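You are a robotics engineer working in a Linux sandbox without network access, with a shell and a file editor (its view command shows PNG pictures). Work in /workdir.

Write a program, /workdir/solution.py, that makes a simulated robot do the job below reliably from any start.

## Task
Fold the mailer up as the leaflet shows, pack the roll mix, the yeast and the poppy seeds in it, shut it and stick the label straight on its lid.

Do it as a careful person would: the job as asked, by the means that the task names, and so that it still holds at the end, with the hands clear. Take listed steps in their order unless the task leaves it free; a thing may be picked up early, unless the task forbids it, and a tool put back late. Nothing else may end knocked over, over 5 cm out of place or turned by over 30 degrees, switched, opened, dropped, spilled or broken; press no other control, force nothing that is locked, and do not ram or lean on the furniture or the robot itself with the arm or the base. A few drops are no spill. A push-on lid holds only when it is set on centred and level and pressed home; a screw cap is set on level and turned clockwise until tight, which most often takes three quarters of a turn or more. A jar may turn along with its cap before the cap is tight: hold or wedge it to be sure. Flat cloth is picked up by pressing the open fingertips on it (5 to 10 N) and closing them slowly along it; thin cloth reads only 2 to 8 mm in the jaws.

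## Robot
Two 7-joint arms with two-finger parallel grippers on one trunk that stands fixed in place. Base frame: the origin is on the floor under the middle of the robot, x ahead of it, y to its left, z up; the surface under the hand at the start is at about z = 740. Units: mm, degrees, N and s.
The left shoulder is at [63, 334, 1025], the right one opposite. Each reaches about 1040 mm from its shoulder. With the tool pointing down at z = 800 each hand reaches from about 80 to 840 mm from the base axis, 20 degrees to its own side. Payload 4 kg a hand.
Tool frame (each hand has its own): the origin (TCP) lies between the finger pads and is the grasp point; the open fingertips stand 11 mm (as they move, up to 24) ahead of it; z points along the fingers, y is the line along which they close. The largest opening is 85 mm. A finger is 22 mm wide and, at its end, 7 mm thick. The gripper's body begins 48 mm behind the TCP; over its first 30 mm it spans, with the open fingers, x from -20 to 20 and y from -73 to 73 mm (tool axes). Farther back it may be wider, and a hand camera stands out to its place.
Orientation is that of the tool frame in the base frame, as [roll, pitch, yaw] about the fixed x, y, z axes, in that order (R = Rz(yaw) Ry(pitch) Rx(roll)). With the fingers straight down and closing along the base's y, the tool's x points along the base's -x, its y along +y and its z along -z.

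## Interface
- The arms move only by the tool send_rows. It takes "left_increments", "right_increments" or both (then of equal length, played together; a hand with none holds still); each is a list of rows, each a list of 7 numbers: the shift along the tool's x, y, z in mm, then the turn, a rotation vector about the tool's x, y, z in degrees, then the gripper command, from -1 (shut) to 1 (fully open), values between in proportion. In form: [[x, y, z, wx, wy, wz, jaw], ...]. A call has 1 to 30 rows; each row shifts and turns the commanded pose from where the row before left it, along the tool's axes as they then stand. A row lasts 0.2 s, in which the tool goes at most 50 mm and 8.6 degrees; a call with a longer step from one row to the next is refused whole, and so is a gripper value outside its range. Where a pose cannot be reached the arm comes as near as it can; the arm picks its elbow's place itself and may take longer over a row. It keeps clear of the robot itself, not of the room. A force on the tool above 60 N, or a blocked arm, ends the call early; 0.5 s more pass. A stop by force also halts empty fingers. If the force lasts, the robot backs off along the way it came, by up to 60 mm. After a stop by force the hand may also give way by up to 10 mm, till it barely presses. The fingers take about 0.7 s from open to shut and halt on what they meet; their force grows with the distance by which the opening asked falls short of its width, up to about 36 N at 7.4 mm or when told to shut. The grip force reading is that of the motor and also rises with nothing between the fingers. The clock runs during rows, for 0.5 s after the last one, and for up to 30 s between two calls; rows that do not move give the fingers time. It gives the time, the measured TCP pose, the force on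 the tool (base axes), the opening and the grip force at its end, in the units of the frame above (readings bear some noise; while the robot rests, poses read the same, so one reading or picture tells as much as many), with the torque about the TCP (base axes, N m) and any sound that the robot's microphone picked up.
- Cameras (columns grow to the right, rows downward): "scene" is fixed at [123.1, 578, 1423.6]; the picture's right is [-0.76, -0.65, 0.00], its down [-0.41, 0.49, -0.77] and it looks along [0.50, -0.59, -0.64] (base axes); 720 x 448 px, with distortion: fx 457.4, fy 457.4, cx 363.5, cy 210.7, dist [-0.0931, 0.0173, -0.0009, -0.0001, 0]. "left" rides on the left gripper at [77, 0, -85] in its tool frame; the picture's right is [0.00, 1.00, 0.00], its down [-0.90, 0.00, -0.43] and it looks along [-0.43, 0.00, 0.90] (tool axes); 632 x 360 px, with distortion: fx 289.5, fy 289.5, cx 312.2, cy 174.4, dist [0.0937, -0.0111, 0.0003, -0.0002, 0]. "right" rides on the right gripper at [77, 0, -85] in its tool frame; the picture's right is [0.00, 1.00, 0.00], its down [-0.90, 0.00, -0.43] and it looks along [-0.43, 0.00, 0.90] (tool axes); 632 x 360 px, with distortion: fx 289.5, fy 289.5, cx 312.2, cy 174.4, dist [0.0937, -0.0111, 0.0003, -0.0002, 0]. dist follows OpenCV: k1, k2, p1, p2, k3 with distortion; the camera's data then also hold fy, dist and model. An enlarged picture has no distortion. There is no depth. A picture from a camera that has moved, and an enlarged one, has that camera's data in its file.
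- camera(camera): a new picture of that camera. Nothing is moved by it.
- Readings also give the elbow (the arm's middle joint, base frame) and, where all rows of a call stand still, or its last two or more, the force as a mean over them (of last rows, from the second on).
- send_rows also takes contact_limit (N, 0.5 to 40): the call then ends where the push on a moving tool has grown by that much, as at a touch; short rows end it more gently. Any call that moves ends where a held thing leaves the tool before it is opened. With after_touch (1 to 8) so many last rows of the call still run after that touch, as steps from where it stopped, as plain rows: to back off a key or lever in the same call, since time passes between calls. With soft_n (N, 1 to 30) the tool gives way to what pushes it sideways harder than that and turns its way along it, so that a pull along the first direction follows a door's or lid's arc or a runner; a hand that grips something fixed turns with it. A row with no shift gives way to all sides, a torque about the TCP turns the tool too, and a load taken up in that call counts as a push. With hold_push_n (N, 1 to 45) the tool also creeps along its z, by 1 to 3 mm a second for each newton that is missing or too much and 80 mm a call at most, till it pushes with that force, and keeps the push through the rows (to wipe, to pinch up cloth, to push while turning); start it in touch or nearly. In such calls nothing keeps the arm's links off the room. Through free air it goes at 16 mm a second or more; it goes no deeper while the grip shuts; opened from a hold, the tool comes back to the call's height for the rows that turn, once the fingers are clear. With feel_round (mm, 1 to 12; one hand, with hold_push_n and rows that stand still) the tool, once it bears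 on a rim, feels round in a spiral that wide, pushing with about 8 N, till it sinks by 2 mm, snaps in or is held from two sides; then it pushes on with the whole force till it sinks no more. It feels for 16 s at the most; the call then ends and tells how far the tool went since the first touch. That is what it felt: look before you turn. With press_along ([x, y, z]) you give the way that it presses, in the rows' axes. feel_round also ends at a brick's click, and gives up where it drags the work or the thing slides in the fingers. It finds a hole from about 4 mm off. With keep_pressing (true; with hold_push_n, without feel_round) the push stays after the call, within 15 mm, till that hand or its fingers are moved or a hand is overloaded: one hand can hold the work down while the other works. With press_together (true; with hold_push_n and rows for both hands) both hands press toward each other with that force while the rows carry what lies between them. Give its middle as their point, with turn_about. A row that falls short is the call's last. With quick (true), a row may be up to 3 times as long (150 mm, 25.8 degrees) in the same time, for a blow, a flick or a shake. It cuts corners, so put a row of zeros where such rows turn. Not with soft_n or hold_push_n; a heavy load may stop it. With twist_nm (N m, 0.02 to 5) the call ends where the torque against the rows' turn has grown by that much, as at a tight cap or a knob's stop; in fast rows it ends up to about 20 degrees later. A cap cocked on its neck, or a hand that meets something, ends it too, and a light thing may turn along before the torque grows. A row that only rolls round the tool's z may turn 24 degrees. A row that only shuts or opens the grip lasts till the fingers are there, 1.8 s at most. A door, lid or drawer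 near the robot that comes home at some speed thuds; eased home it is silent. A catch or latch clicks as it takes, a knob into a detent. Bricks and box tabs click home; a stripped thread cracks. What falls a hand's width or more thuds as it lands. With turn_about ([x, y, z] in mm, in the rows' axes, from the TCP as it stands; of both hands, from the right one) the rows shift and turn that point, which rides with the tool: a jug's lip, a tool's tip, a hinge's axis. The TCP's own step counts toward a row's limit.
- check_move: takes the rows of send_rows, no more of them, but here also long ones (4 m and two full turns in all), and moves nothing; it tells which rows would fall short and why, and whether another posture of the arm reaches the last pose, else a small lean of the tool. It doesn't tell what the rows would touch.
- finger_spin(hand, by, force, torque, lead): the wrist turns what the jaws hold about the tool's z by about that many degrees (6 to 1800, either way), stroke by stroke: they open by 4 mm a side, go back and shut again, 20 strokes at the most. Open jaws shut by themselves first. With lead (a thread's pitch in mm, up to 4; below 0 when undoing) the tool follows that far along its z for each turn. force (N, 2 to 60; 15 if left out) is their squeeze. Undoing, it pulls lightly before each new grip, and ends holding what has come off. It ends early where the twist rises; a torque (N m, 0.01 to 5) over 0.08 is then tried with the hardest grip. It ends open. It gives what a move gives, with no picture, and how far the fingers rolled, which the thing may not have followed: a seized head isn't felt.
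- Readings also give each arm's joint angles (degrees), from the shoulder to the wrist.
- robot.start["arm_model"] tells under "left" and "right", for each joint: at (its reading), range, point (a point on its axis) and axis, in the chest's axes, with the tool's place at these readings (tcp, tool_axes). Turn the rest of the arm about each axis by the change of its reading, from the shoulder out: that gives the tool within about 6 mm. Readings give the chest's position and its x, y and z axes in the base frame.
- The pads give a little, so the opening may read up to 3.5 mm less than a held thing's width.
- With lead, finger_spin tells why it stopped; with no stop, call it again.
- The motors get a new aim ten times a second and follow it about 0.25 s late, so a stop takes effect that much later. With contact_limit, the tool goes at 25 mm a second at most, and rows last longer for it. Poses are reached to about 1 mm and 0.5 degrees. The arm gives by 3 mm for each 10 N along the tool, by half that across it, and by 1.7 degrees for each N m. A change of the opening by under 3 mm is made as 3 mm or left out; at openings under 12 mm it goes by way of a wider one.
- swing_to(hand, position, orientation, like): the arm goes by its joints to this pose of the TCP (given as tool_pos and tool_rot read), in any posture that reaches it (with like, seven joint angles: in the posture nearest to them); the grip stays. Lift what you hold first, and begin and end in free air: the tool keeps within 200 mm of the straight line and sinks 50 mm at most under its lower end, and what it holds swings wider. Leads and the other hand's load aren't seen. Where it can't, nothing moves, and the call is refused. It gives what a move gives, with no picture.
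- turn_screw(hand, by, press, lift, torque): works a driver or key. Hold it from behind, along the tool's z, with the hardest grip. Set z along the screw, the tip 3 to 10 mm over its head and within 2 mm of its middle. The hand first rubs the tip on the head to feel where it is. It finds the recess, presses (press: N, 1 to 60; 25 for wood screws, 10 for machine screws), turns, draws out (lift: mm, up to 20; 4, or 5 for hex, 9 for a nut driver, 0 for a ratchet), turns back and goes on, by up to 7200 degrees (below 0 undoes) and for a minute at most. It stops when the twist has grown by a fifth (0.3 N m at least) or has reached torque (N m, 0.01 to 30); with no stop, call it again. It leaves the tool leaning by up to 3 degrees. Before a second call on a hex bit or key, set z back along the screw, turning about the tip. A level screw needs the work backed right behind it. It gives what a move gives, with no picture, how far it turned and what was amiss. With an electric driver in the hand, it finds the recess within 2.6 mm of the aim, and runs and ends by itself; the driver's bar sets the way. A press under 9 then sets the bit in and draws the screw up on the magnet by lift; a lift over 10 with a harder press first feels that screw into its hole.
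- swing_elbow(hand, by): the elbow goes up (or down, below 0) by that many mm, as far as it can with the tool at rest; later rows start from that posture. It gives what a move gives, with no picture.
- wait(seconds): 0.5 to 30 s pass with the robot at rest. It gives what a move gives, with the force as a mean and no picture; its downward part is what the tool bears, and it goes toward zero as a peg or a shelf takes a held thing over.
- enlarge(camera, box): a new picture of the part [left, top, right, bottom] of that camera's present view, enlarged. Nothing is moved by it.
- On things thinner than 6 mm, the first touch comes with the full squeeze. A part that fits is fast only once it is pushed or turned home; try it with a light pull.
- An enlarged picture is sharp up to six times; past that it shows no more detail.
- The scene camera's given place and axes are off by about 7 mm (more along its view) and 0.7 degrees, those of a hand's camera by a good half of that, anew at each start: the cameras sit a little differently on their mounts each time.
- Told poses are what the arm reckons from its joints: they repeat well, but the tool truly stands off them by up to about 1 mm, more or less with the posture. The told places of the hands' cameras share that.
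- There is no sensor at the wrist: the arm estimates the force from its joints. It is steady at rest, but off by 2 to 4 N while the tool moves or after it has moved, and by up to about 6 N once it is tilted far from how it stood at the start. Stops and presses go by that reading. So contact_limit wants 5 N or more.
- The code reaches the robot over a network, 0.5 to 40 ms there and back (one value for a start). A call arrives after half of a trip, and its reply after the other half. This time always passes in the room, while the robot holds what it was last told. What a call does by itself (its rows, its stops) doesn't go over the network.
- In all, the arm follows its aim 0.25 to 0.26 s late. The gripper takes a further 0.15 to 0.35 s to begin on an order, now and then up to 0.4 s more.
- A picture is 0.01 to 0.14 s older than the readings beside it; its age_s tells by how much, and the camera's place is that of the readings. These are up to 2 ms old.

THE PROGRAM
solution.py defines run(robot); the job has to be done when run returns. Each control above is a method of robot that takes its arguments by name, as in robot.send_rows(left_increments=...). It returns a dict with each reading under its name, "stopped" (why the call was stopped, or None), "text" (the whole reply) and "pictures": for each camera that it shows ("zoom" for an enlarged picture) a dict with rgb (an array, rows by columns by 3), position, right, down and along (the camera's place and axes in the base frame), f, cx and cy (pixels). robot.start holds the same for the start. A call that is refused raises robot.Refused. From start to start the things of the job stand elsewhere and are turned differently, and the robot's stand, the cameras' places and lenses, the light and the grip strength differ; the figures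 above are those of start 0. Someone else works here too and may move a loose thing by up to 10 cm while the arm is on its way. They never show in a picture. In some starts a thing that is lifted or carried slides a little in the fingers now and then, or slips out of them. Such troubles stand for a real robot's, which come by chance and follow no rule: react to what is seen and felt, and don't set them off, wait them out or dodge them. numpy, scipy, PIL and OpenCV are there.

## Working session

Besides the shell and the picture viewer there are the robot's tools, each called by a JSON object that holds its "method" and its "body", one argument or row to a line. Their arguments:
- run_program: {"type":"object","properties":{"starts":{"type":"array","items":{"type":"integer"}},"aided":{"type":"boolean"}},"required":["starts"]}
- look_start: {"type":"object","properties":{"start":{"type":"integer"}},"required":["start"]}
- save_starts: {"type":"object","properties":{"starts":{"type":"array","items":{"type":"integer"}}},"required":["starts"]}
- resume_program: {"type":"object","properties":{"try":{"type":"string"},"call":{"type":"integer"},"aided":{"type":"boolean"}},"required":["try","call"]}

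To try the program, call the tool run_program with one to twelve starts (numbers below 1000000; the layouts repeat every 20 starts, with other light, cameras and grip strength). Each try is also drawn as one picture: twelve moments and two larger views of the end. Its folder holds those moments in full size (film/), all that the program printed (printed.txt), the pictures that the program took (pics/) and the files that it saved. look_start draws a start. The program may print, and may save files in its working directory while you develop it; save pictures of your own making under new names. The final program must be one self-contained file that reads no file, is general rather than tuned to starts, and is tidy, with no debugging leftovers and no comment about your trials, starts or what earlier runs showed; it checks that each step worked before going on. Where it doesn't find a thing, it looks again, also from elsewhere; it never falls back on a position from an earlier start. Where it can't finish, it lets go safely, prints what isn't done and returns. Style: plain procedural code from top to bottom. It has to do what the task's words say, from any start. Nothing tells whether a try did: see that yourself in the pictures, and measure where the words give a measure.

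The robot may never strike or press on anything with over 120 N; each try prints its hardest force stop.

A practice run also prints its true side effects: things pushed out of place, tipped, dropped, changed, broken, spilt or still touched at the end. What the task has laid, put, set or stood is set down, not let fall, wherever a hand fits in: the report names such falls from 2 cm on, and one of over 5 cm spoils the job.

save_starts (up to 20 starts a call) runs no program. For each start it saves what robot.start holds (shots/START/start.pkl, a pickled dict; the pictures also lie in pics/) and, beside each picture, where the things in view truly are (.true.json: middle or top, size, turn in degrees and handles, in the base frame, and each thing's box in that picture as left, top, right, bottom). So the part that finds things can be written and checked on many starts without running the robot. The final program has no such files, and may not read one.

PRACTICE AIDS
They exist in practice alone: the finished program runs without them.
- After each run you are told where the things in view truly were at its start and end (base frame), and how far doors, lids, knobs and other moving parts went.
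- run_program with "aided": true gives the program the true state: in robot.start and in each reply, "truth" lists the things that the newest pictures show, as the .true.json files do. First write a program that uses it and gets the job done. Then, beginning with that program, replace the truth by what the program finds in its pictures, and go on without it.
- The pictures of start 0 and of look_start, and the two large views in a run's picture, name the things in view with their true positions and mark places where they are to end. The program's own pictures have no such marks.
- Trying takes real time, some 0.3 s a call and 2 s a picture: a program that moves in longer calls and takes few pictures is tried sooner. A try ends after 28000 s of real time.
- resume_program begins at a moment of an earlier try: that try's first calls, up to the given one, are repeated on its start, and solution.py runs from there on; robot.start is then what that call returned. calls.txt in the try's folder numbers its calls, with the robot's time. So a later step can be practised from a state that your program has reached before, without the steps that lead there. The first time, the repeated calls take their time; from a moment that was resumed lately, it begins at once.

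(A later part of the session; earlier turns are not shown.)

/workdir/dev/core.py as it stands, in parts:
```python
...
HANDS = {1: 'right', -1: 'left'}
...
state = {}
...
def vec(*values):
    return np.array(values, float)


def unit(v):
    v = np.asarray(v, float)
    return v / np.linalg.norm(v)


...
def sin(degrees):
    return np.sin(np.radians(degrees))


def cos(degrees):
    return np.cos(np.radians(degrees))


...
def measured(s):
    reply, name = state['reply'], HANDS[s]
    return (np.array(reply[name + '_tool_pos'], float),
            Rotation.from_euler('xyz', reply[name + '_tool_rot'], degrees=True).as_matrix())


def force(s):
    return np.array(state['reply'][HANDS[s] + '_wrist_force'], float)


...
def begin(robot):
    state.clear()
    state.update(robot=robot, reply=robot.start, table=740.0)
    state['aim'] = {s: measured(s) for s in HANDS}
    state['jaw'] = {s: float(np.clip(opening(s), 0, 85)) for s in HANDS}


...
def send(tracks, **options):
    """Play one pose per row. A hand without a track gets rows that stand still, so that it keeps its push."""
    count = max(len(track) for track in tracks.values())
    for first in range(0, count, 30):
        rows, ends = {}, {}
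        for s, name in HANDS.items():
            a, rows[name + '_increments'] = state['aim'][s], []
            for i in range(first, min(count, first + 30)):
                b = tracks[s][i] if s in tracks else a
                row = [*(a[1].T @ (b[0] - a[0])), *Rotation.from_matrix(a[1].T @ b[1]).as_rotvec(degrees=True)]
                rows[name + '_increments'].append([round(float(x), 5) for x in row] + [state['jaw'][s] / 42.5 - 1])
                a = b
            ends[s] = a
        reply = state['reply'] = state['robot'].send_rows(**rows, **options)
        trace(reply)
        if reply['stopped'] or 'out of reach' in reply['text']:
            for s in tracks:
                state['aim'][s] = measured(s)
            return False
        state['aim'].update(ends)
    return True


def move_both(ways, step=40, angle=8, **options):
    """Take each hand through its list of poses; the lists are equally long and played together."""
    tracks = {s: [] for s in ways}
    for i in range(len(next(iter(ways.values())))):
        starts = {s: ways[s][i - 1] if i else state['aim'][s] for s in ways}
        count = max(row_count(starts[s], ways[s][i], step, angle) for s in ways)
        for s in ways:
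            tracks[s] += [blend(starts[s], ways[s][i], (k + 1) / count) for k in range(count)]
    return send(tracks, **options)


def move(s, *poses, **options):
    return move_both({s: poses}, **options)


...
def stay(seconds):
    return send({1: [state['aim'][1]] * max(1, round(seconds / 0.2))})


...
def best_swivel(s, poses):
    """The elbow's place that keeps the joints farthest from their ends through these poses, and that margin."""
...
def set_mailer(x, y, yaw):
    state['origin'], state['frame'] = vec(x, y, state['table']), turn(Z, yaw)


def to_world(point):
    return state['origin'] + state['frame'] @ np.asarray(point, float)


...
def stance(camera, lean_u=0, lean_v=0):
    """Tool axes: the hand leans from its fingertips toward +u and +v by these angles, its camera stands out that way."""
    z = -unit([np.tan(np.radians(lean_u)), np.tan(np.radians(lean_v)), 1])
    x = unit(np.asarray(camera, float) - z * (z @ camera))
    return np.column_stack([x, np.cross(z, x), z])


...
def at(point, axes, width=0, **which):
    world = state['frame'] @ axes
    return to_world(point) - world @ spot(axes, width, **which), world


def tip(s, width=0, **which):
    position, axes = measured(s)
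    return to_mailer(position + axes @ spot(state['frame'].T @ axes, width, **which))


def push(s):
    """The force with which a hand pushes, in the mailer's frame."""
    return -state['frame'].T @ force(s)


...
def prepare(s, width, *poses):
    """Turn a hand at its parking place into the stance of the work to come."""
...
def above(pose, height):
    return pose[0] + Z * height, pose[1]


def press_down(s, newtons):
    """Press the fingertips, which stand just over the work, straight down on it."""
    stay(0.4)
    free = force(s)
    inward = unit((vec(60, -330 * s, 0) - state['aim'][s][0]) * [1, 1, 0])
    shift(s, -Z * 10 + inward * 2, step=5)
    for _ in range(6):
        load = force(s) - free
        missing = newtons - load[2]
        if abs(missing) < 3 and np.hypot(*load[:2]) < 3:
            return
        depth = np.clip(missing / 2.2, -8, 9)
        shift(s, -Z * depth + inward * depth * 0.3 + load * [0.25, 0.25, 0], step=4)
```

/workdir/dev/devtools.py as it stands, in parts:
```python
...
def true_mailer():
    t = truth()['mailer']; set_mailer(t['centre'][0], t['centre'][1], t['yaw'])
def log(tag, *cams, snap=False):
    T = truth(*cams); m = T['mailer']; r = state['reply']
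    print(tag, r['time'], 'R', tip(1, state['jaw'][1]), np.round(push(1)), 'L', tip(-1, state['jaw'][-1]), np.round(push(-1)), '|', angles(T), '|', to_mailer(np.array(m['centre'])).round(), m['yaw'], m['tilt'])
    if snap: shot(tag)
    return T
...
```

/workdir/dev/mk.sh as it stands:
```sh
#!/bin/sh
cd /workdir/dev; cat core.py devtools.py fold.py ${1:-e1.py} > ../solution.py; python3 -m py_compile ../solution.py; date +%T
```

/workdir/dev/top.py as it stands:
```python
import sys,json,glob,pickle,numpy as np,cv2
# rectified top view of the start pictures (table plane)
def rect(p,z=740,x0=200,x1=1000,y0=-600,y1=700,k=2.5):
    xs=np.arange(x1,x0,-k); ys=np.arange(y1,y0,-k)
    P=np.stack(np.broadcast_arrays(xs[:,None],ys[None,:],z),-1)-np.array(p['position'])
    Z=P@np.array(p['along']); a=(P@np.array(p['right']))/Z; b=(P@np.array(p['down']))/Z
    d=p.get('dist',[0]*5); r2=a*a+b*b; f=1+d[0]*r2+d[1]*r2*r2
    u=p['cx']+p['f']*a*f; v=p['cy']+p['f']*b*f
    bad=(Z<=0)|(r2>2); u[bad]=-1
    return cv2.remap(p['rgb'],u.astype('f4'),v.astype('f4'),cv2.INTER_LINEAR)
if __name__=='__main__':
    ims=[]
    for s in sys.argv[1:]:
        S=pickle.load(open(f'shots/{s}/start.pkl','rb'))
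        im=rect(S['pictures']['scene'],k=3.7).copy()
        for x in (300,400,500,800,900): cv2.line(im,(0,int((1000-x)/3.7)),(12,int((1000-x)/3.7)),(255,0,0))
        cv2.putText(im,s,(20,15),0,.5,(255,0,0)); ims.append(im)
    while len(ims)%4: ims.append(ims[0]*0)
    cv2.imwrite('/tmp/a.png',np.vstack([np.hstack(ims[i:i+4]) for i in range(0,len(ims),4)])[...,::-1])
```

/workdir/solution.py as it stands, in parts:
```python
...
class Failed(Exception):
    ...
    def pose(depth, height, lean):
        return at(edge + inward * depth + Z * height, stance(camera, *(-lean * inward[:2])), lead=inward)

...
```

View /tmp/a.png

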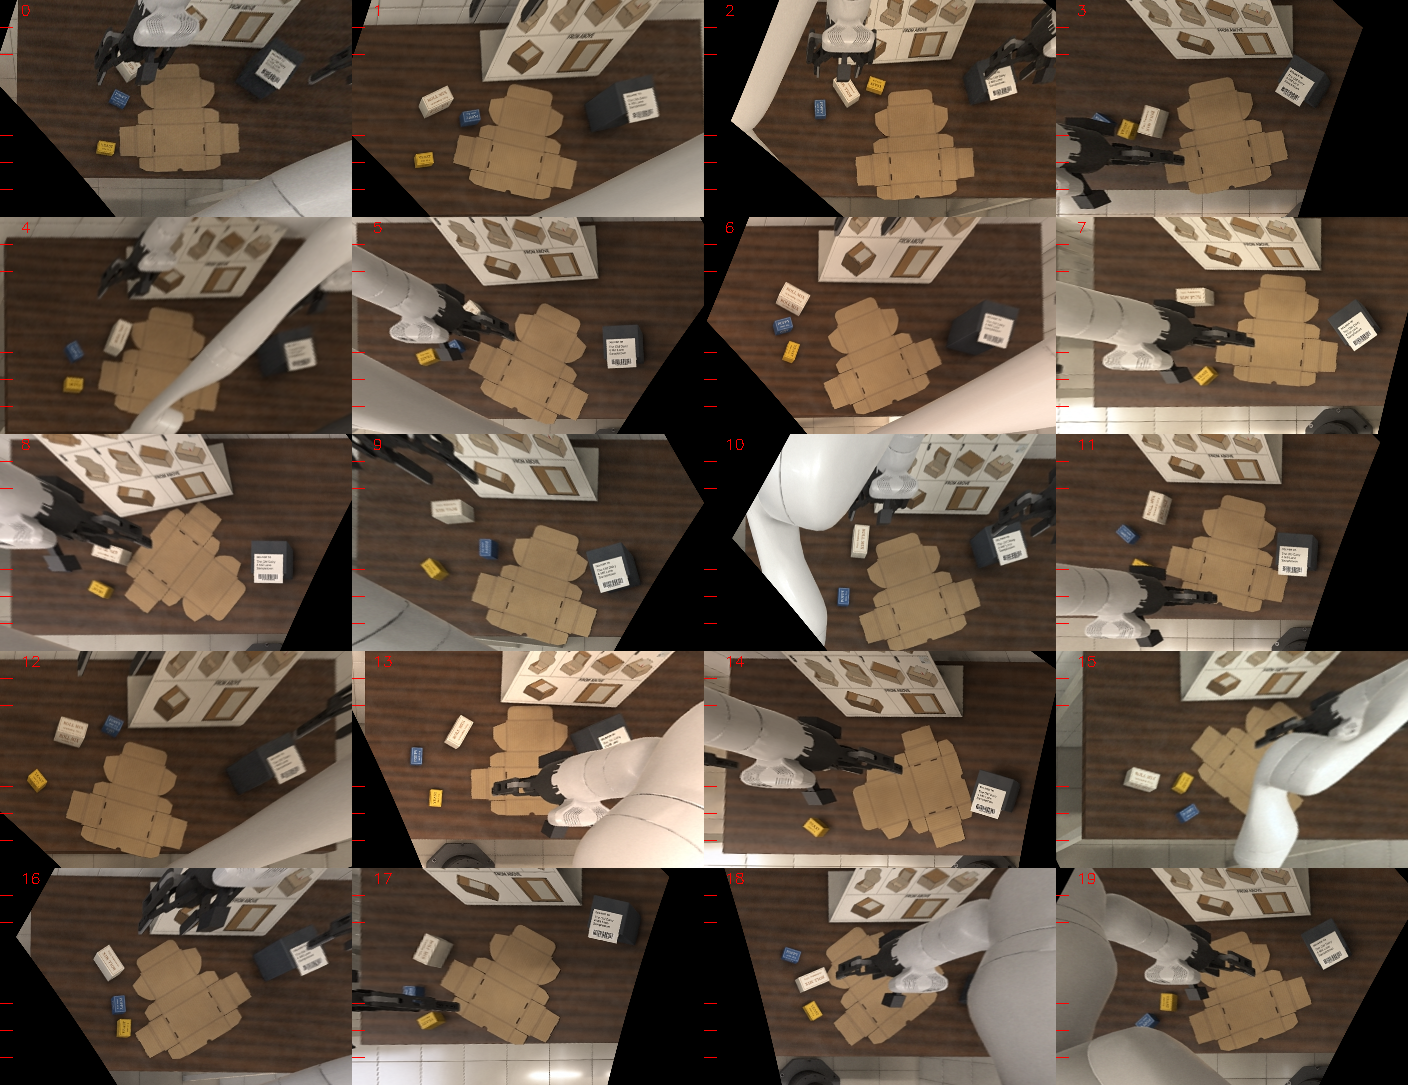

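```bash
cd /workdir; python3 - <<'E'
s=open('dev/core.py').read()
old=s[s.index("        if reply['stopped'] or 'out of reach'"):s.index("def move_both")]
new='''        if reply['stopped'] or 'out of reach' in reply['text']:
            for s in tracks:
                state['aim'][s] = measured(s)
            return False
        state['aim'].update(ends)
    return True


'''
s=s.replace(old,new)
old=s[s.index("def press_down"):]
new='''def press_down(newtons, *hands):
    """Press the fingertips, which stand just over the work, straight down on it."""
    stay(0.4)
    free = {s: force(s) for s in hands}
    inward = {s: unit((vec(60, -330 * s, 0) - state['aim'][s][0]) * [1, 1, 0]) for s in hands}
    steps = {s: -Z * (4 + newtons / 6) + inward[s] * newtons / 20 for s in hands}
    for _ in range(7):
        move_both({s: [(state['aim'][s][0] + steps[s], state['aim'][s][1])] for s in hands}, step=5)
        loads = {s: force(s) - free[s] for s in hands}
        if all(abs(newtons - load[2]) < 3 and np.hypot(*load[:2]) < 3 for load in loads.values()):
            return
        for s, load in loads.items():
            depth = np.clip((newtons - load[2]) / 2.2, -8, 9)
            steps[s] = -Z * depth + inward[s] * depth * 0.3 + load * [0.25, 0.25, 0]


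def rise(height, *hands):
    """Take hands straight up; letting go of pressed card can end a call early, so go on until they are there."""
    goals = {s: [(vec(*measured(s)[0][:2], max(measured(s)[0][2], state['table'] + height)), state['aim'][s][1])] for s in hands}
    for _ in range(3):
        if move_both(goals, step=25):
            return
'''
s=s.replace(old,new)
open('dev/core.py','w').write(s)
E
cat > dev/fold.py <<'E'


# ---------------------------------------------------------------- folding

def mailer_pose():
    return vec(*state['origin'][:2], np.degrees(np.arctan2(state['frame'][1, 0], state['frame'][0, 0])))


def slide_mailer(goal):
    """Slide and turn the flat blank under the fingertips of both hands."""
    start = mailer_pose()
    points = {s: vec(128 * s, 0, 0) for s in HANDS}
    downs = {s: at(points[s] + Z * 7, stance([0, -1, 0])) for s in HANDS}
    for s in HANDS:
        prepare(s, 0, downs[s])
    move_both({s: [above(downs[s], 120), downs[s]] for s in HANDS})
    press_down(10, 1, -1)
    log('pressed')
    offsets = {s: state['aim'][s][0] - to_world(points[s]) for s in HANDS}
    ways = {s: [] for s in HANDS}
    for k in np.linspace(0.2, 1, 5):
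        set_mailer(*(start + (goal - start) * k))
        for s in HANDS:
            ways[s].append((to_world(points[s]) + offsets[s], state['aim'][s][1]))
    move_both(ways, step=12)
    log('slid')
    rise(150, 1, -1)


def hold(s, point, axes, width=0, newtons=38):
    down = at(point, axes, width)
    low = 3 + 11 * abs(axes[2, 0]) + (7 + width / 2) * abs(axes[2, 1]) + 3
    move(s, above(down, 150), above(down, low))
    press_down(newtons, s)


def touch_edge(s, pose, inward):
    """Set the open hand down before a flat edge and find it. pose(depth, height) gives the pad's place; returns the depth."""
    move(s, pose(-10, 90), pose(-10, 15))
    move(s, pose(-8, -1.5), step=8)
    move(s, pose(4, -1.5), step=4)
    return 4 + (measured(s)[0] - state['aim'][s][0]) @ (state['frame'] @ inward)
E
cat > dev/e1.py <<'E'

def run(robot):
    begin(robot)
    true_mailer()
    slide_mailer(vec(420, 39, -90))
    log('free'); true_mailer()
    u = 35
    def P(d, z): return at([u, -116 + d, z], stance([1, 0, 0], 0, -2.5), 85, pad=Y)
    prepare(1, 85, P(0, 0), P(80, 35))
    ax = stance([-1, 0, 0], -18, 0)
    prepare(-1, 0, at([-40, 20, 0], ax)); hold(-1, [-40, 20, 0], ax)
    log('held'); true_mailer()
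    found = touch_edge(1, P, Y); pre = 8
    base = state['aim'][-1]
    def Lp(k): return (base[0] + state['frame'] @ vec(0, -k, 0), base[1])
    move_both({1: [P(found + pre, -1.5)], -1: [Lp(pre * 0.4)]}, step=4); print('pre', found, tip(1, 85, pad=Y), push(1))
    def arc(a): return P(found + 57 - (57 - pre) * cos(a), (57 - pre * 0.6) * sin(a) - 1 + min(a / 5, 3))
    move(1, *[arc(a) for a in range(6, 61, 6)], step=8)
    log('lift', snap=True)
    move_both({1: [P(-12, 52)], -1: [Lp(0)]}, step=15)
    state['jaw'][1] = 0
    def Q(v, z): return at([u, v, z], stance([1, 0, 0]), 0, lead=Y)
    move(1, Q(-128, 50), Q(-128, 5), step=10)
    log('released')
    def face(a, r=44): return Q(-59 - r * cos(a) - 1.5 * sin(a), 1.5 + r * sin(a) - 1.5 * cos(a))
    move(1, Q(-108, 8), Q(-97, 22), Q(-83, 34), Q(-60, 44), step=10)
    log('up90')
    for t in (0.5, 10, 30, 90):
        move(1, *[face(a) for a in (105, 120, 135, 142)], step=10)
        log('over')
        while t > 0:
            state['reply'] = robot.wait(seconds=min(t, 30)); t -= 30
        move(1, face(120), face(100), Q(-70, 44), Q(-100, 40), step=10)
        log('back')
E
dev/mk.sh
```

```text
14:18:55
```

{"method": "run_program", "body": {
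  "starts": [13],
  "aided": true
}}

```text
start 13: the program ran to its end; ended at 227 s after 61 calls; force stops 0; side effects: kit box is still touched; picture: runs/023_start13/film.png
truly, at the start (base frame, mm): mailer middle [517.0, 39.0, 741.0], turned -89.0 degrees; roll mix middle [698.0, 312.0, 756.0], turned -30.0 degrees; mailer inside top [521.0, 39.0, 743.0], turned -89.0 degrees; yeast middle [461.0, 393.0, 750.0], turned -4.0 degrees; poppy seeds middle [612.0, 462.0, 750.0], turned -2.0 degrees; label middle [633.0, -195.0, 815.0], turned -65.0 degrees; mailer right outer wall middle [519.0, -89.0, 741.0], turned to -0.0 degrees (shut 90.0, open 0.0); mailer right wall top middle [520.0, -121.0, 741.0], turned to 0.0 degrees (shut 90.0, open 0.0); mailer right inner wall middle [520.0, -153.0, 741.0], turned to 0.0 degrees (shut 90.0, open 0.0); mailer right back ear middle [606.0, -81.0, 741.0], turned to 0.0 degrees (shut 90.0, open 0.0); label feeder middle [665.0, -180.0, 777.0], turned -65.0 degrees; mailer right front ear middle [432.0, -84.0, 741.0], turned to -0.0 degrees (shut 90.0, open 0.0); mailer back wall middle [605.0, 40.0, 741.0], turned to -0.0 degrees (shut 90.0, open 0.0); mailer right lid wing middle [695.0, -66.0, 741.0], turned to 0.0 degrees (shut 90.0, open 0.0); mailer front wall middle [429.0, 37.0, 741.0], turned to 0.0 degrees (shut 90.0, open 0.0); mailer lid middle [691.0, 42.0, 741.0], turned to -0.0 degrees (shut 90.0, open 0.0)
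truly, at the end (base frame, mm): mailer middle [433.0, 39.0, 741.0], turned -89.0 degrees; roll mix middle [698.0, 312.0, 756.0], turned -30.0 degrees; mailer inside top [437.0, 39.0, 743.0], turned -89.0 degrees; yeast middle [461.0, 393.0, 750.0], turned -4.0 degrees; poppy seeds middle [612.0, 462.0, 750.0], turned -2.0 degrees; label middle [633.0, -195.0, 815.0], turned -65.0 degrees; mailer front wall middle [346.0, 38.0, 742.0], turned to 0.0 degrees (shut 90.0, open 0.0); mailer left outer wall middle [431.0, 166.0, 741.0], turned to 0.0 degrees (shut 90.0, open 0.0); mailer back wall middle [521.0, 40.0, 741.0], turned to 0.0 degrees (shut 90.0, open 0.0); mailer left back ear middle [518.0, 161.0, 742.0], turned to 0.0 degrees (shut 90.0, open 0.0); mailer right front ear middle [348.0, -83.0, 742.0], turned to 0.0 degrees (shut 90.0, open 0.0); mailer left wall top middle [431.0, 199.0, 742.0], turned to 0.1 degrees (shut 90.0, open 0.0); mailer left front ear middle [345.0, 159.0, 742.0], turned to 0.0 degrees (shut 90.0, open 0.0); mailer left inner wall middle [430.0, 231.0, 742.0], turned to -0.0 degrees (shut 90.0, open 0.0); mailer right outer wall middle [435.0, -89.0, 741.0], turned to -0.0 degrees (shut 90.0, open 0.0); mailer lid middle [608.0, 41.0, 741.0], turned to -0.0 degrees (shut 90.0, open 0.0)
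truly, parts that move: mailer right outer wall turns from 90 (shut) to 0 (open) degrees: -0 at the start, -0 to -0 on the way, -0 at the end; mailer right wall top turns from 90 (shut) to 0 (open) degrees: 0 at the start, 0 to 0.1 on the way, 0.1 at the end; mailer right inner wall turns from 90 (shut) to 0 (open) degrees: 0 at the start, 0 to 0 on the way, -0 at the end; mailer right back ear turns from 90 (shut) to 0 (open) degrees: 0 at the start, 0 to 0 on the way, 0 at the end; mailer right front ear turns from 90 (shut) to 0 (open) degrees: -0 at the start, -0 to -0 on the way, 0 at the end; mailer back wall turns from 90 (shut) to 0 (open) degrees: -0 at the start, -0 to -0 on the way, 0 at the end; mailer right lid wing turns from 90 (shut) to 0 (open) degrees: 0 at the start, 0 to 0 on the way, 0 at the end; mailer front wall turns from 90 (shut) to 0 (open) degrees: 0 at the start, 0 to 0 on the way, 0 at the end
pressed 16.4 R [128.2  -0.5   2.9] [-2. -0. -8.] L [-128.7    0.1    3.2] [  0.   1. -10.] |  | [0. 0. 1.] -89.0 0
slid 18.9 R [127.5   1.8   2.9] [-1. -5. -7.] L [-128.5    1.9    3.2] [ -0.  -5. -10.] |  | [ 0. 14.  1.] -89.0 0
free 21.4 R [126.8   1.6 125.8] [ 1. -2.  3.] L [-129.3    1.4  125.7] [-1. -1.  0.] |  | [ 0. 13.  2.] -89.0 0
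held 58.1 R [329.5 -38.6 278.9] [-1.  1. -1.] L [-40.4  19.9   5.9] [ -1.   1. -38.] |  | [0. 0. 1.] -89.0 0
pre -7.012608065627104 [  35.3 -123.    -1.5] [-0.9 13.7 -8.1]
lift 66.5 R [ 35.3 -47.9  48.7] [-0.  2.  0.] L [-40.5  19.8   6. ] [ -1.  -4. -36.] |  | [0. 0. 1.] -89.0 0
released 70.4 R [  35.1 -135.4    4.1] [ 1. -0. -0.] L [-40.5  19.9   6. ] [ -1.   0. -38.] |  | [0. 0. 1.] -89.0 0
up90 73.0 R [ 35.4 -66.2  43.1] [ 0.  0. -1.] L [-40.5  19.9   6. ] [ -1.   0. -38.] |  | [0. 0. 1.] -89.0 0
over 74.9 R [ 34.9 -31.5  28.7] [-1. -0.  1.] L [-40.5  19.9   6. ] [ -1.   0. -37.] |  | [0. 0. 1.] -89.0 0
back 78.5 R [  35.1 -106.6   40.3] [ 0. -1. -0.] L [-40.5  19.9   6. ] [ -1.   0. -38.] |  | [0. 0. 1.] -89.0 0
over 81.3 R [ 35.4 -31.5  29.4] [-0. -0.  0.] L [-40.5  19.9   6. ] [ -1.   0. -38.] |  | [0. 0. 1.] -89.0 0
back 94.4 R [  35.5 -106.7   40.1] [ 1. -0.  1.] L [-40.5  19.9   6. ] [ -1.   0. -38.] |  | [0. 0. 1.] -89.0 0
over 97.2 R [ 34.8 -31.3  29.3] [ 1.  1. -2.] L [-40.5  19.9   6. ] [ -1.   0. -38.] |  | [0. 0. 1.] -89.0 0
back 130.3 R [  34.9 -106.7   39.3] [ 1. -2.  0.] L [-40.5  19.9   6. ] [ -1.   0. -37.] |  | [0. 0. 1.] -89.0 0
over 133.1 R [ 35.9 -31.7  29.6] [ 1. -0. -2.] L [-40.5  19.9   6. ] [ -1.   0. -37.] |  | [0. 0. 1.] -89.0 0
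back 227.2 R [  35.6 -106.3   40. ] [ 1. -2. -0.] L [-40.5  19.9   6. ] [ -1.   0. -38.] |  | [0. 0. 1.] -89.0 0
```

```bash
cd /workdir; sed -i 's/slide_mailer(vec(420, 39, -90))/slide_mailer(vec(465, 39, -90))/' dev/e1.py; dev/mk.sh
```

```text
14:25:43
```

{"method": "run_program", "body": {
  "starts": [13],
  "aided": true
}}

```text
start 13: the program ran to its end; ended at 224 s after 60 calls; force stops 0; side effects: kit box is still touched; picture: runs/024_start13/film.png
truly, at the start (base frame, mm): mailer middle [517.0, 39.0, 741.0], turned -89.0 degrees; roll mix middle [698.0, 312.0, 756.0], turned -30.0 degrees; mailer inside top [521.0, 39.0, 743.0], turned -89.0 degrees; yeast middle [461.0, 393.0, 750.0], turned -4.0 degrees; poppy seeds middle [612.0, 462.0, 750.0], turned -2.0 degrees; label middle [633.0, -195.0, 815.0], turned -65.0 degrees; mailer right outer wall middle [519.0, -89.0, 741.0], turned to -0.0 degrees (shut 90.0, open 0.0); mailer right wall top middle [520.0, -121.0, 741.0], turned to 0.0 degrees (shut 90.0, open 0.0); mailer right inner wall middle [520.0, -153.0, 741.0], turned to 0.0 degrees (shut 90.0, open 0.0); mailer right back ear middle [606.0, -81.0, 741.0], turned to 0.0 degrees (shut 90.0, open 0.0); label feeder middle [665.0, -180.0, 777.0], turned -65.0 degrees; mailer right front ear middle [432.0, -84.0, 741.0], turned to -0.0 degrees (shut 90.0, open 0.0); mailer back wall middle [605.0, 40.0, 741.0], turned to -0.0 degrees (shut 90.0, open 0.0); mailer right lid wing middle [695.0, -66.0, 741.0], turned to 0.0 degrees (shut 90.0, open 0.0); mailer front wall middle [429.0, 37.0, 741.0], turned to 0.0 degrees (shut 90.0, open 0.0); mailer lid middle [691.0, 42.0, 741.0], turned to -0.0 degrees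 (shut 90.0, open 0.0)
truly, at the end (base frame, mm): mailer middle [474.0, 38.0, 741.0], turned -89.0 degrees; roll mix middle [698.0, 312.0, 756.0], turned -30.0 degrees; mailer inside top [478.0, 38.0, 743.0], turned -89.0 degrees; yeast middle [461.0, 393.0, 750.0], turned -4.0 degrees; poppy seeds middle [612.0, 462.0, 750.0], turned -2.0 degrees; label middle [633.0, -195.0, 815.0], turned -65.0 degrees; mailer front wall middle [386.0, 36.0, 742.0], turned to 0.1 degrees (shut 90.0, open 0.0); mailer left outer wall middle [471.0, 165.0, 742.0], turned to 0.0 degrees (shut 90.0, open 0.0); mailer back wall middle [562.0, 40.0, 741.0], turned to 0.0 degrees (shut 90.0, open 0.0); mailer left back ear middle [558.0, 161.0, 742.0], turned to 0.0 degrees (shut 90.0, open 0.0); mailer right front ear middle [391.0, -85.0, 742.0], turned to 0.0 degrees (shut 90.0, open 0.0); mailer left wall top middle [470.0, 198.0, 742.0], turned to 0.1 degrees (shut 90.0, open 0.0); mailer left front ear middle [384.0, 157.0, 742.0], turned to 0.0 degrees (shut 90.0, open 0.0); mailer left inner wall middle [469.0, 229.0, 742.0], turned to -0.0 degrees (shut 90.0, open 0.0); mailer right outer wall middle [477.0, -90.0, 741.0], turned to -0.0 degrees (shut 90.0, open 0.0); mailer lid middle [649.0, 42.0, 741.0], turned to -0.0 degrees (shut 90.0, open 0.0)
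truly, parts that move: mailer right outer wall turns from 90 (shut) to 0 (open) degrees: -0 at the start, -0 to -0 on the way, -0 at the end; mailer right wall top turns from 90 (shut) to 0 (open) degrees: 0 at the start, 0 to 0.1 on the way, 0.1 at the end; mailer right inner wall turns from 90 (shut) to 0 (open) degrees: 0 at the start, 0 to 0 on the way, 0 at the end; mailer right back ear turns from 90 (shut) to 0 (open) degrees: 0 at the start, 0 to 0 on the way, 0 at the end; mailer right front ear turns from 90 (shut) to 0 (open) degrees: -0 at the start, -0 to -0 on the way, 0 at the end; mailer back wall turns from 90 (shut) to 0 (open) degrees: -0 at the start, -0 to -0 on the way, 0 at the end; mailer right lid wing turns from 90 (shut) to 0 (open) degrees: 0 at the start, 0 to 0 on the way, 0 at the end; mailer front wall turns from 90 (shut) to 0 (open) degrees: 0 at the start, 0 to 0.1 on the way, 0.1 at the end
pressed 14.2 R [127.4  -0.3   2.9] [ 0. -1. -8.] L [-128.5    0.2    3.2] [  0.   0. -10.] |  | [0. 0. 1.] -89.0 0
slid 15.8 R [128.4   2.3   3. ] [-0. -6. -9.] L [-128.7    2.3    3.1] [-1. -5. -8.] |  | [1. 8. 2.] -89.0 0
free 17.5 R [128.1   1.9 126.5] [-1. -1.  1.] L [-129.1    2.2  126.3] [ 1. -1. -1.] |  | [1. 7. 2.] -89.0 0
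held 54.2 R [328.8 -77.8 279.4] [ 1.  2. -1.] L [-40.8  20.4   6. ] [  1.   1. -35.] |  | [0. 0. 1.] -89.0 0
pre -0.8048261524388467 [  34.8 -116.8    0.2] [-2.8 12.4 -6.6]
lift 62.7 R [ 35.6 -42.6  49. ] [ 0. -0. -1.] L [-40.8  21.1   6.1] [  1.  -3. -33.] |  | [0. 2. 1.] -89.0 0
released 66.8 R [  34.9 -135.3    4.7] [ 1.  0. -0.] L [-40.8  21.1   6. ] [  2.   1. -35.] |  | [0. 2. 1.] -89.0 0
up90 69.4 R [ 35.2 -67.1  43.8] [0. 3. 0.] L [-40.7  21.1   6. ] [  2.   1. -35.] |  | [0. 2. 1.] -89.0 0
over 71.4 R [ 35.1 -31.3  30.1] [-0. -0.  0.] L [-40.7  21.1   6. ] [  2.   1. -35.] |  | [0. 2. 1.] -89.0 0
back 75.0 R [  35.9 -107.2   40.4] [-1. -2.  1.] L [-40.7  21.1   6. ] [  2.   1. -35.] |  | [0. 2. 1.] -89.0 0
over 77.7 R [ 35.9 -31.9  29.2] [-2.  0. -1.] L [-40.7  21.1   6. ] [  2.   1. -35.] |  | [0. 2. 1.] -89.0 0
back 90.8 R [  35.7 -107.3   40. ] [-0. -1. -0.] L [-40.7  21.1   6. ] [  2.   1. -35.] |  | [0. 2. 1.] -89.0 0
over 93.6 R [ 35.5 -31.6  29.9] [1. 1. 0.] L [-40.7  21.2   6. ] [  2.   1. -34.] |  | [0. 2. 1.] -89.0 0
back 126.7 R [  35.5 -106.5   40.7] [-1. -0. -1.] L [-40.6  21.3   6. ] [  2.   1. -34.] |  | [0. 2. 1.] -89.0 0
over 129.5 R [ 35.6 -32.3  29.5] [-0. -0.  0.] L [-40.6  21.4   6. ] [  2.   1. -35.] |  | [0. 2. 1.] -89.0 0
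back 223.6 R [  35.7 -106.9   40.7] [ 1. -1. -0.] L [-40.4  21.6   6.2] [  2.   0. -34.] |  | [0. 2. 1.] -89.0 0
```

```bash
cd /workdir; head -30 runs/024_start13/calls.txt | cut -c1-140; ls runs/024_start13
```

```text
1 0.1 s camera
2 2.9 s send_rows
3 5.4 s swing_to
4 7.6 s send_rows
5 8.9 s swing_to
6 11.6 s send_rows
7 12.5 s send_rows
8 13.5 s send_rows
9 14.2 s send_rows
10 14.2 s camera
11 15.8 s send_rows
12 15.8 s camera
13 17.5 s send_rows
14 17.6 s camera
15 17.6 s camera
16 19.5 s send_rows
17 33.3 s swing_to
18 35.4 s send_rows
19 47.6 s swing_to
20 50.5 s send_rows
21 51.5 s send_rows
22 52.6 s send_rows
23 53.5 s send_rows
24 54.2 s send_rows
25 54.3 s camera
26 54.3 s camera
27 57.2 s send_rows
28 58.3 s send_rows
29 59.5 s send_rows
30 60.2 s send_rows
calls.txt
film
film.png
pics
printed.txt
s01_lift.png
solution.py
```

```bash
cd /workdir; cat >> dev/devtools.py <<'E'
import pickle as _pickle, base64 as _b64
class Counted:
    def __init__(s, robot, n): s.r, s.n, s.start, s.Refused = robot, n, robot.start, robot.Refused
    def __getattr__(s, k):
        def f(**kw):
            s.n += 1
            return getattr(s.r, k)(**kw)
        return f
def dev_run(robot, steps):
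    t0 = _time.time()
    names = [f.__name__ for f in steps]
    if RESUME:
        name, n, saved = _pickle.loads(_b64.b64decode(RESUME))
        state.update(saved); state['robot'] = Counted(robot, n); state['reply'] = robot.start
        steps = steps[names.index(name):] if name in names else steps[[i for i, k in enumerate(names) if k == saved['last']][0] + 1:]
    else:
        begin(Counted(robot, 0))
    def ck(name):
        _pickle.dump((name, state['robot'].n, {k: v for k, v in state.items() if k not in ('robot', 'reply')}), open(f'ck_{name}.pkl', 'wb'))
    for f in steps:
        ck(f.__name__); f(); state['last'] = f.__name__
    ck('end')
    print('real', round(_time.time() - t0))
E
cat > dev/mk.sh <<'E'
#!/bin/sh
# mk.sh [runnumber step]  -> solution.py ; with args embeds that checkpoint and prints try + call
cd /workdir/dev
python3 - "$@" > /tmp/resume.py <<'P'
import sys,glob,pickle,base64
if len(sys.argv)>2:
    d=glob.glob('/workdir/runs/%03d_*'%int(sys.argv[1]))[0]; b=open(f'{d}/ck_{sys.argv[2]}.pkl','rb').read()
    print('RESUME =',repr(base64.b64encode(b).decode())); print('try',d.split('/')[-1],'call',pickle.loads(b)[1],file=sys.stderr)
else: print('RESUME = None')
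P
cat core.py devtools.py /tmp/resume.py $(ls see.py fold.py pack.py shut.py 2>/dev/null) e1.py > ../solution.py; python3 -m py_compile ../solution.py; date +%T
E
cat > dev/e1.py <<'E'

u = 28
def P(d, z): return at([u, -116 + d, z], stance([1, 0, 0], 3, -2.5) if 0 else stance([1, 0, 0], 0, -2.5), 85, pad=Y)
def setup():
    true_mailer()
    slide_mailer(vec(465, 39, -90))
    true_mailer()
    prepare(1, 85, P(0, 0), P(80, 35))
    ax = stance([-1, 0, 0], -25, 0)
    prepare(-1, 0, at([-35, 15, 0], ax)); hold(-1, [-35, 15, 0], ax, newtons=42)
    true_mailer()
    state['found'] = touch_edge(1, P, Y)
def lift():
    found = state['found']; pre = 14
    base = state['aim'][-1]
    def Lp(k): return (base[0] + state['frame'] @ vec(0, -k, 0), base[1])
    move_both({1: [P(found + pre, -1.5)], -1: [Lp(pre * 0.5)]}, step=4); print('pre', found, tip(1, 85, pad=Y), push(1))
    def arc(a): return P(found + 57 - (57 - pre) * cos(a), (57 - pre * 0.6) * sin(a) - 1 + min(a / 5, 3))
    for b in (12, 24, 36, 48, 60):
        move(1, *[arc(a) for a in (b - 6, b)], step=8)
        print(tip(1, 85, pad=Y))
        log('lift')
    move_both({1: [P(-12, 52)], -1: [Lp(0)]}, step=15)
    state['jaw'][1] = 0
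    log('released')
def creep():
    def Q(v, z): return at([u, v, z], stance([1, 0, 0]), 0, lead=Y)
    move(1, Q(-128, 50), Q(-128, 5), step=10)
    def face(a, r=44): return Q(-59 - r * cos(a) - 1.5 * sin(a), 1.5 + r * sin(a) - 1.5 * cos(a))
    move(1, Q(-108, 8), Q(-97, 22), Q(-83, 34), Q(-60, 44), step=10)
    T = log('up90')
    if T['mailer front wall']['now'] < 45: return
    for t in (0.5, 10, 30, 90):
        move(1, *[face(a) for a in (105, 120, 135, 142)], step=10)
        log('over')
        while t > 0:
            state['reply'] = state['robot'].wait(seconds=min(t, 30)); t -= 30
        move(1, face(120), face(100), Q(-70, 44), Q(-100, 40), step=10)
        log('back')
def run(robot): dev_run(robot, [setup, lift, creep])
E
dev/mk.sh
```

```text
14:32:58
```

{"method": "run_program", "body": {
  "starts": [13],
  "aided": true
}}

```text
start 13: the program ran to its end; ended at 229 s after 67 calls; force stops 0; side effects: kit box is still touched; picture: runs/025_start13/film.png
truly, at the start (base frame, mm): mailer middle [517.0, 39.0, 741.0], turned -89.0 degrees; roll mix middle [698.0, 312.0, 756.0], turned -30.0 degrees; mailer inside top [521.0, 39.0, 743.0], turned -89.0 degrees; yeast middle [461.0, 393.0, 750.0], turned -4.0 degrees; poppy seeds middle [612.0, 462.0, 750.0], turned -2.0 degrees; label middle [633.0, -195.0, 815.0], turned -65.0 degrees; mailer right outer wall middle [519.0, -89.0, 741.0], turned to -0.0 degrees (shut 90.0, open 0.0); mailer right wall top middle [520.0, -121.0, 741.0], turned to 0.0 degrees (shut 90.0, open 0.0); mailer right inner wall middle [520.0, -153.0, 741.0], turned to 0.0 degrees (shut 90.0, open 0.0); mailer right back ear middle [606.0, -81.0, 741.0], turned to 0.0 degrees (shut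 90.0, open 0.0); label feeder middle [665.0, -180.0, 777.0], turned -65.0 degrees; mailer right front ear middle [432.0, -84.0, 741.0], turned to -0.0 degrees (shut 90.0, open 0.0); mailer back wall middle [605.0, 40.0, 741.0], turned to -0.0 degrees (shut 90.0, open 0.0); mailer right lid wing middle [695.0, -66.0, 741.0], turned to 0.0 degrees (shut 90.0, open 0.0); mailer front wall middle [429.0, 37.0, 741.0], turned to 0.0 degrees (shut 90.0, open 0.0); mailer lid middle [691.0, 42.0, 741.0], turned to -0.0 degrees (shut 90.0, open 0.0)
truly, at the end (base frame, mm): mailer middle [476.0, 39.0, 741.0], turned -88.0 degrees; roll mix middle [698.0, 312.0, 756.0], turned -30.0 degrees; mailer inside top [480.0, 39.0, 743.0], turned -88.0 degrees; yeast middle [461.0, 393.0, 750.0], turned -4.0 degrees; poppy seeds middle [612.0, 462.0, 750.0], turned -2.0 degrees; label middle [633.0, -195.0, 815.0], turned -65.0 degrees; mailer front wall middle [412.0, 37.0, 770.0], turned to 80.2 degrees (shut 90.0, open 0.0); mailer left outer wall middle [472.0, 166.0, 742.0], turned to 0.0 degrees (shut 90.0, open 0.0); mailer back wall middle [564.0, 42.0, 741.0], turned to 0.0 degrees (shut 90.0, open 0.0); mailer left front ear middle [408.0, 158.0, 769.0], turned to -1.4 degrees (shut 90.0, open 0.0); mailer left back ear middle [559.0, 163.0, 742.0], turned to 0.0 degrees (shut 90.0, open 0.0); mailer right front ear middle [416.0, -84.0, 769.0], turned to -1.4 degrees (shut 90.0, open 0.0); mailer left wall top middle [471.0, 199.0, 742.0], turned to 0.1 degrees (shut 90.0, open 0.0); mailer left inner wall middle [469.0, 231.0, 742.0], turned to -0.0 degrees (shut 90.0, open 0.0); mailer right outer wall middle [481.0, -88.0, 742.0], turned to 0.0 degrees (shut 90.0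, open 0.0); mailer lid middle [651.0, 45.0, 741.0], turned to -0.0 degrees (shut 90.0, open 0.0)
truly, parts that move: mailer right outer wall turns from 90 (shut) to 0 (open) degrees: -0 at the start, -0 to 0.1 on the way, 0 at the end; mailer right wall top turns from 90 (shut) to 0 (open) degrees: 0 at the start, 0 to 0.1 on the way, 0.1 at the end; mailer right inner wall turns from 90 (shut) to 0 (open) degrees: 0 at the start, 0 to 0 on the way, 0 at the end; mailer right back ear turns from 90 (shut) to 0 (open) degrees: 0 at the start, 0 to 0 on the way, 0 at the end; mailer right front ear turns from 90 (shut) to 0 (open) degrees: -0 at the start, -1.4 to -0 on the way, -1.4 at the end; mailer back wall turns from 90 (shut) to 0 (open) degrees: -0 at the start, -0 to -0 on the way, 0 at the end; mailer right lid wing turns from 90 (shut) to 0 (open) degrees: 0 at the start, 0 to 0 on the way, 0 at the end; mailer front wall turns from 90 (shut) to 0 (open) degrees: 0 at the start, 0 to 134.9 on the way, 80.2 at the end
pressed 16.2 R [127.7  -0.    2.8] [-1. -1. -8.] L [-128.     0.1    3.2] [  0.   0. -11.] |  | [0. 0. 1.] -89.0 0
slid 17.8 R [128.3   2.4   3. ] [-2. -7. -7.] L [-128.7    2.2    3.2] [ -1.  -4. -11.] |  | [0. 8. 1.] -89.0 0
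pre -0.5722030939998399 [  28.2 -113.9    0.5] [-1.2 17.7 -8.6]
[  29.2 -111.7    8.6]
lift 63.8 R [ 28.7 -69.2   9.8] [-0. 14.  0.] L [-36.2  15.3   7.3] [ -1.  -8. -39.] | FW=8 | [-1.  4.  1.] -88.0 0
[  29.1 -109.    19. ]
lift 64.8 R [ 28.6 -66.5  20.2] [-1. 14.  1.] L [-36.2  15.3   7.3] [ -1.  -8. -39.] | FW=19 | [-1.  4.  1.] -88.0 0
[  29.1 -103.9   29.6]
lift 65.7 R [ 28.5 -61.4  30.7] [-3. 14. -3.] L [-36.2  15.4   7.3] [ -1.  -8. -38.] | FW=31 | [-1.  4.  1.] -88.0 0
[ 29.1 -96.9  39. ]
lift 66.7 R [ 28.5 -54.4  40. ] [-1. 12. -3.] L [-36.2  15.4   7.3] [ -1.  -8. -38.] | FW=42 | [-1.  4.  1.] -88.0 0
[ 28.9 -89.3  46.4]
lift 67.7 R [ 28.3 -46.9  47.4] [-1. 10. -6.] L [-36.2  15.4   7.3] [ -1.  -8. -38.] | FW=53 | [-1.  4.  1.] -88.0 0
released 69.2 R [ 28.3 -85.7  40.9] [-0.  1. -0.] L [-36.1  15.4   7.2] [  1.   1. -43.] | FW=22 | [-1.  4.  1.] -88.0 0
up90 74.3 R [ 27.4 -69.7  42.6] [ 1.  3. -0.] L [-36.1  15.4   7.2] [  2.   1. -43.] | FW=90 | [-1.  4.  1.] -88.0 0
over 76.3 R [ 27.5 -34.   31.3] [-2.  3. -4.] L [-36.1  15.5   7.2] [  2.   1. -43.] | FW=134 | [-1.  4.  1.] -88.0 0
back 80.0 R [  28.1 -106.9   40.3] [-1. -0.  1.] L [-36.1  15.5   7.2] [  1.   1. -43.] | FW=70 | [-1.  4.  1.] -88.0 0
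over 82.8 R [ 27.7 -32.1  31.7] [ 0.  1. -5.] L [-36.1  15.5   7.2] [  1.   1. -43.] | FW=135 | [-1.  4.  1.] -88.0 0
back 95.9 R [  28.6 -107.2   40.6] [ 1. -1.  0.] L [-36.   15.5   7.2] [  1.   0. -42.] | FW=80 | [0. 4. 1.] -88.0 0
over 98.7 R [ 27.8 -31.9  31.4] [ 1.  2. -5.] L [-36.   15.5   7.2] [  1.   0. -42.] | FW=135 | [0. 4. 1.] -88.0 0
back 131.8 R [  28.3 -107.5   40.9] [-2. -2. -0.] L [-35.9  15.7   7.2] [  1.   0. -42.] | FW=80 | [0. 4. 1.] -88.0 0
over 134.5 R [ 27.7 -31.9  31.3] [ 1.  3. -4.] L [-35.8  15.7   7.2] [  1.   0. -42.] | FW=135 | [0. 4. 1.] -88.0 0
back 228.7 R [  28.2 -107.1   41.1] [ 0. -1. -0.] L [-35.6  16.    7.2] [  1.  -0. -42.] | FW=80 | [0. 4. 1.] -88.0 0
real 302
```

```bash
cd /workdir
cat > dev/e1.py <<'E'

def creep(): pass
def lid1():
    rise(200, 1)
    true_mailer()
    def P(d, a, lean=2.5, z=0): return at([82 - d, 59 + 188 * cos(a), 188 * sin(a) + z], stance([0, 1, 0], lean, -10), 85, pad=-X)
    prepare(1, 85, P(0, 0), P(0, 60, 20))
    found = touch_edge(1, lambda d, z: P(d, 0, z=z + 1.9), -X); pre = 5
    move(1, P(found + pre, 0, z=0.4), step=4); print('pre', found, tip(1, 85, pad=-X), push(1))
    for b in (8, 16, 32, 48, 64):
        move(1, *[P(found + pre + a / 16, a, 2.5 + a * 0.3, 2) for a in (b - 4 - 4 * (b > 16), b)], step=10)
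        print(tip(1, 85, pad=-X))
        log('lift', snap=b > 40)
    move(1, *[P(found + pre + 4 - (64 - a) / 6, a, 2.5 + a * 0.3, 2) for a in (56, 48, 40, 32)], step=14)
    log('down')
    move(1, P(-15, 32, 12, 60))
    log('released', snap=True)
def lid2():
    rise(150, -1)
    ax = stance([-1, 0, 0], -10, 0)
    state['jaw'][-1] = 85; state['jaw'][1] = 0
    hold(-1, [-192, 0, 0], ax, 85, 30)
    true_mailer(); log('held')
    ax = stance([0, 1, 0], 45, 0)
    def Q(a, u=62, r=188):
        n = vec(0, -sin(a), cos(a)); x, y, z = ax.T @ n
        off = 1.5 + 11 * abs(x) + 7 * abs(y) + max(0, -z * 28)
        return at(vec(u, 59 + r * cos(a), 1.5 + r * sin(a)) - n * off, ax)
    print(best_swivel(1, [Q(a) for a in range(15, 150, 15)]))
    move(1, above(Q(15, 110), 120), Q(15, 110), Q(15))
    log('under', snap=True)
    for a in (45, 75, 105, 135, 147):
        move(1, *[Q(b) for b in np.linspace(a - 30, a, 5)[1:] if b > a - 12 or a < 140], step=25)
        log(f'a{a}', snap=a > 100)
    state['reply'] = state['robot'].wait(seconds=12)
    log('held')
    move(1, *[Q(b) for b in range(140, 69, -10)], step=25)
    move(1, Q(70, 150))
    log('free', snap=True)
def run(robot): dev_run(robot, [creep, lid1, lid2])
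E
dev/mk.sh 25 end
```

```text
14:39:25try 025_start13 call 67
```

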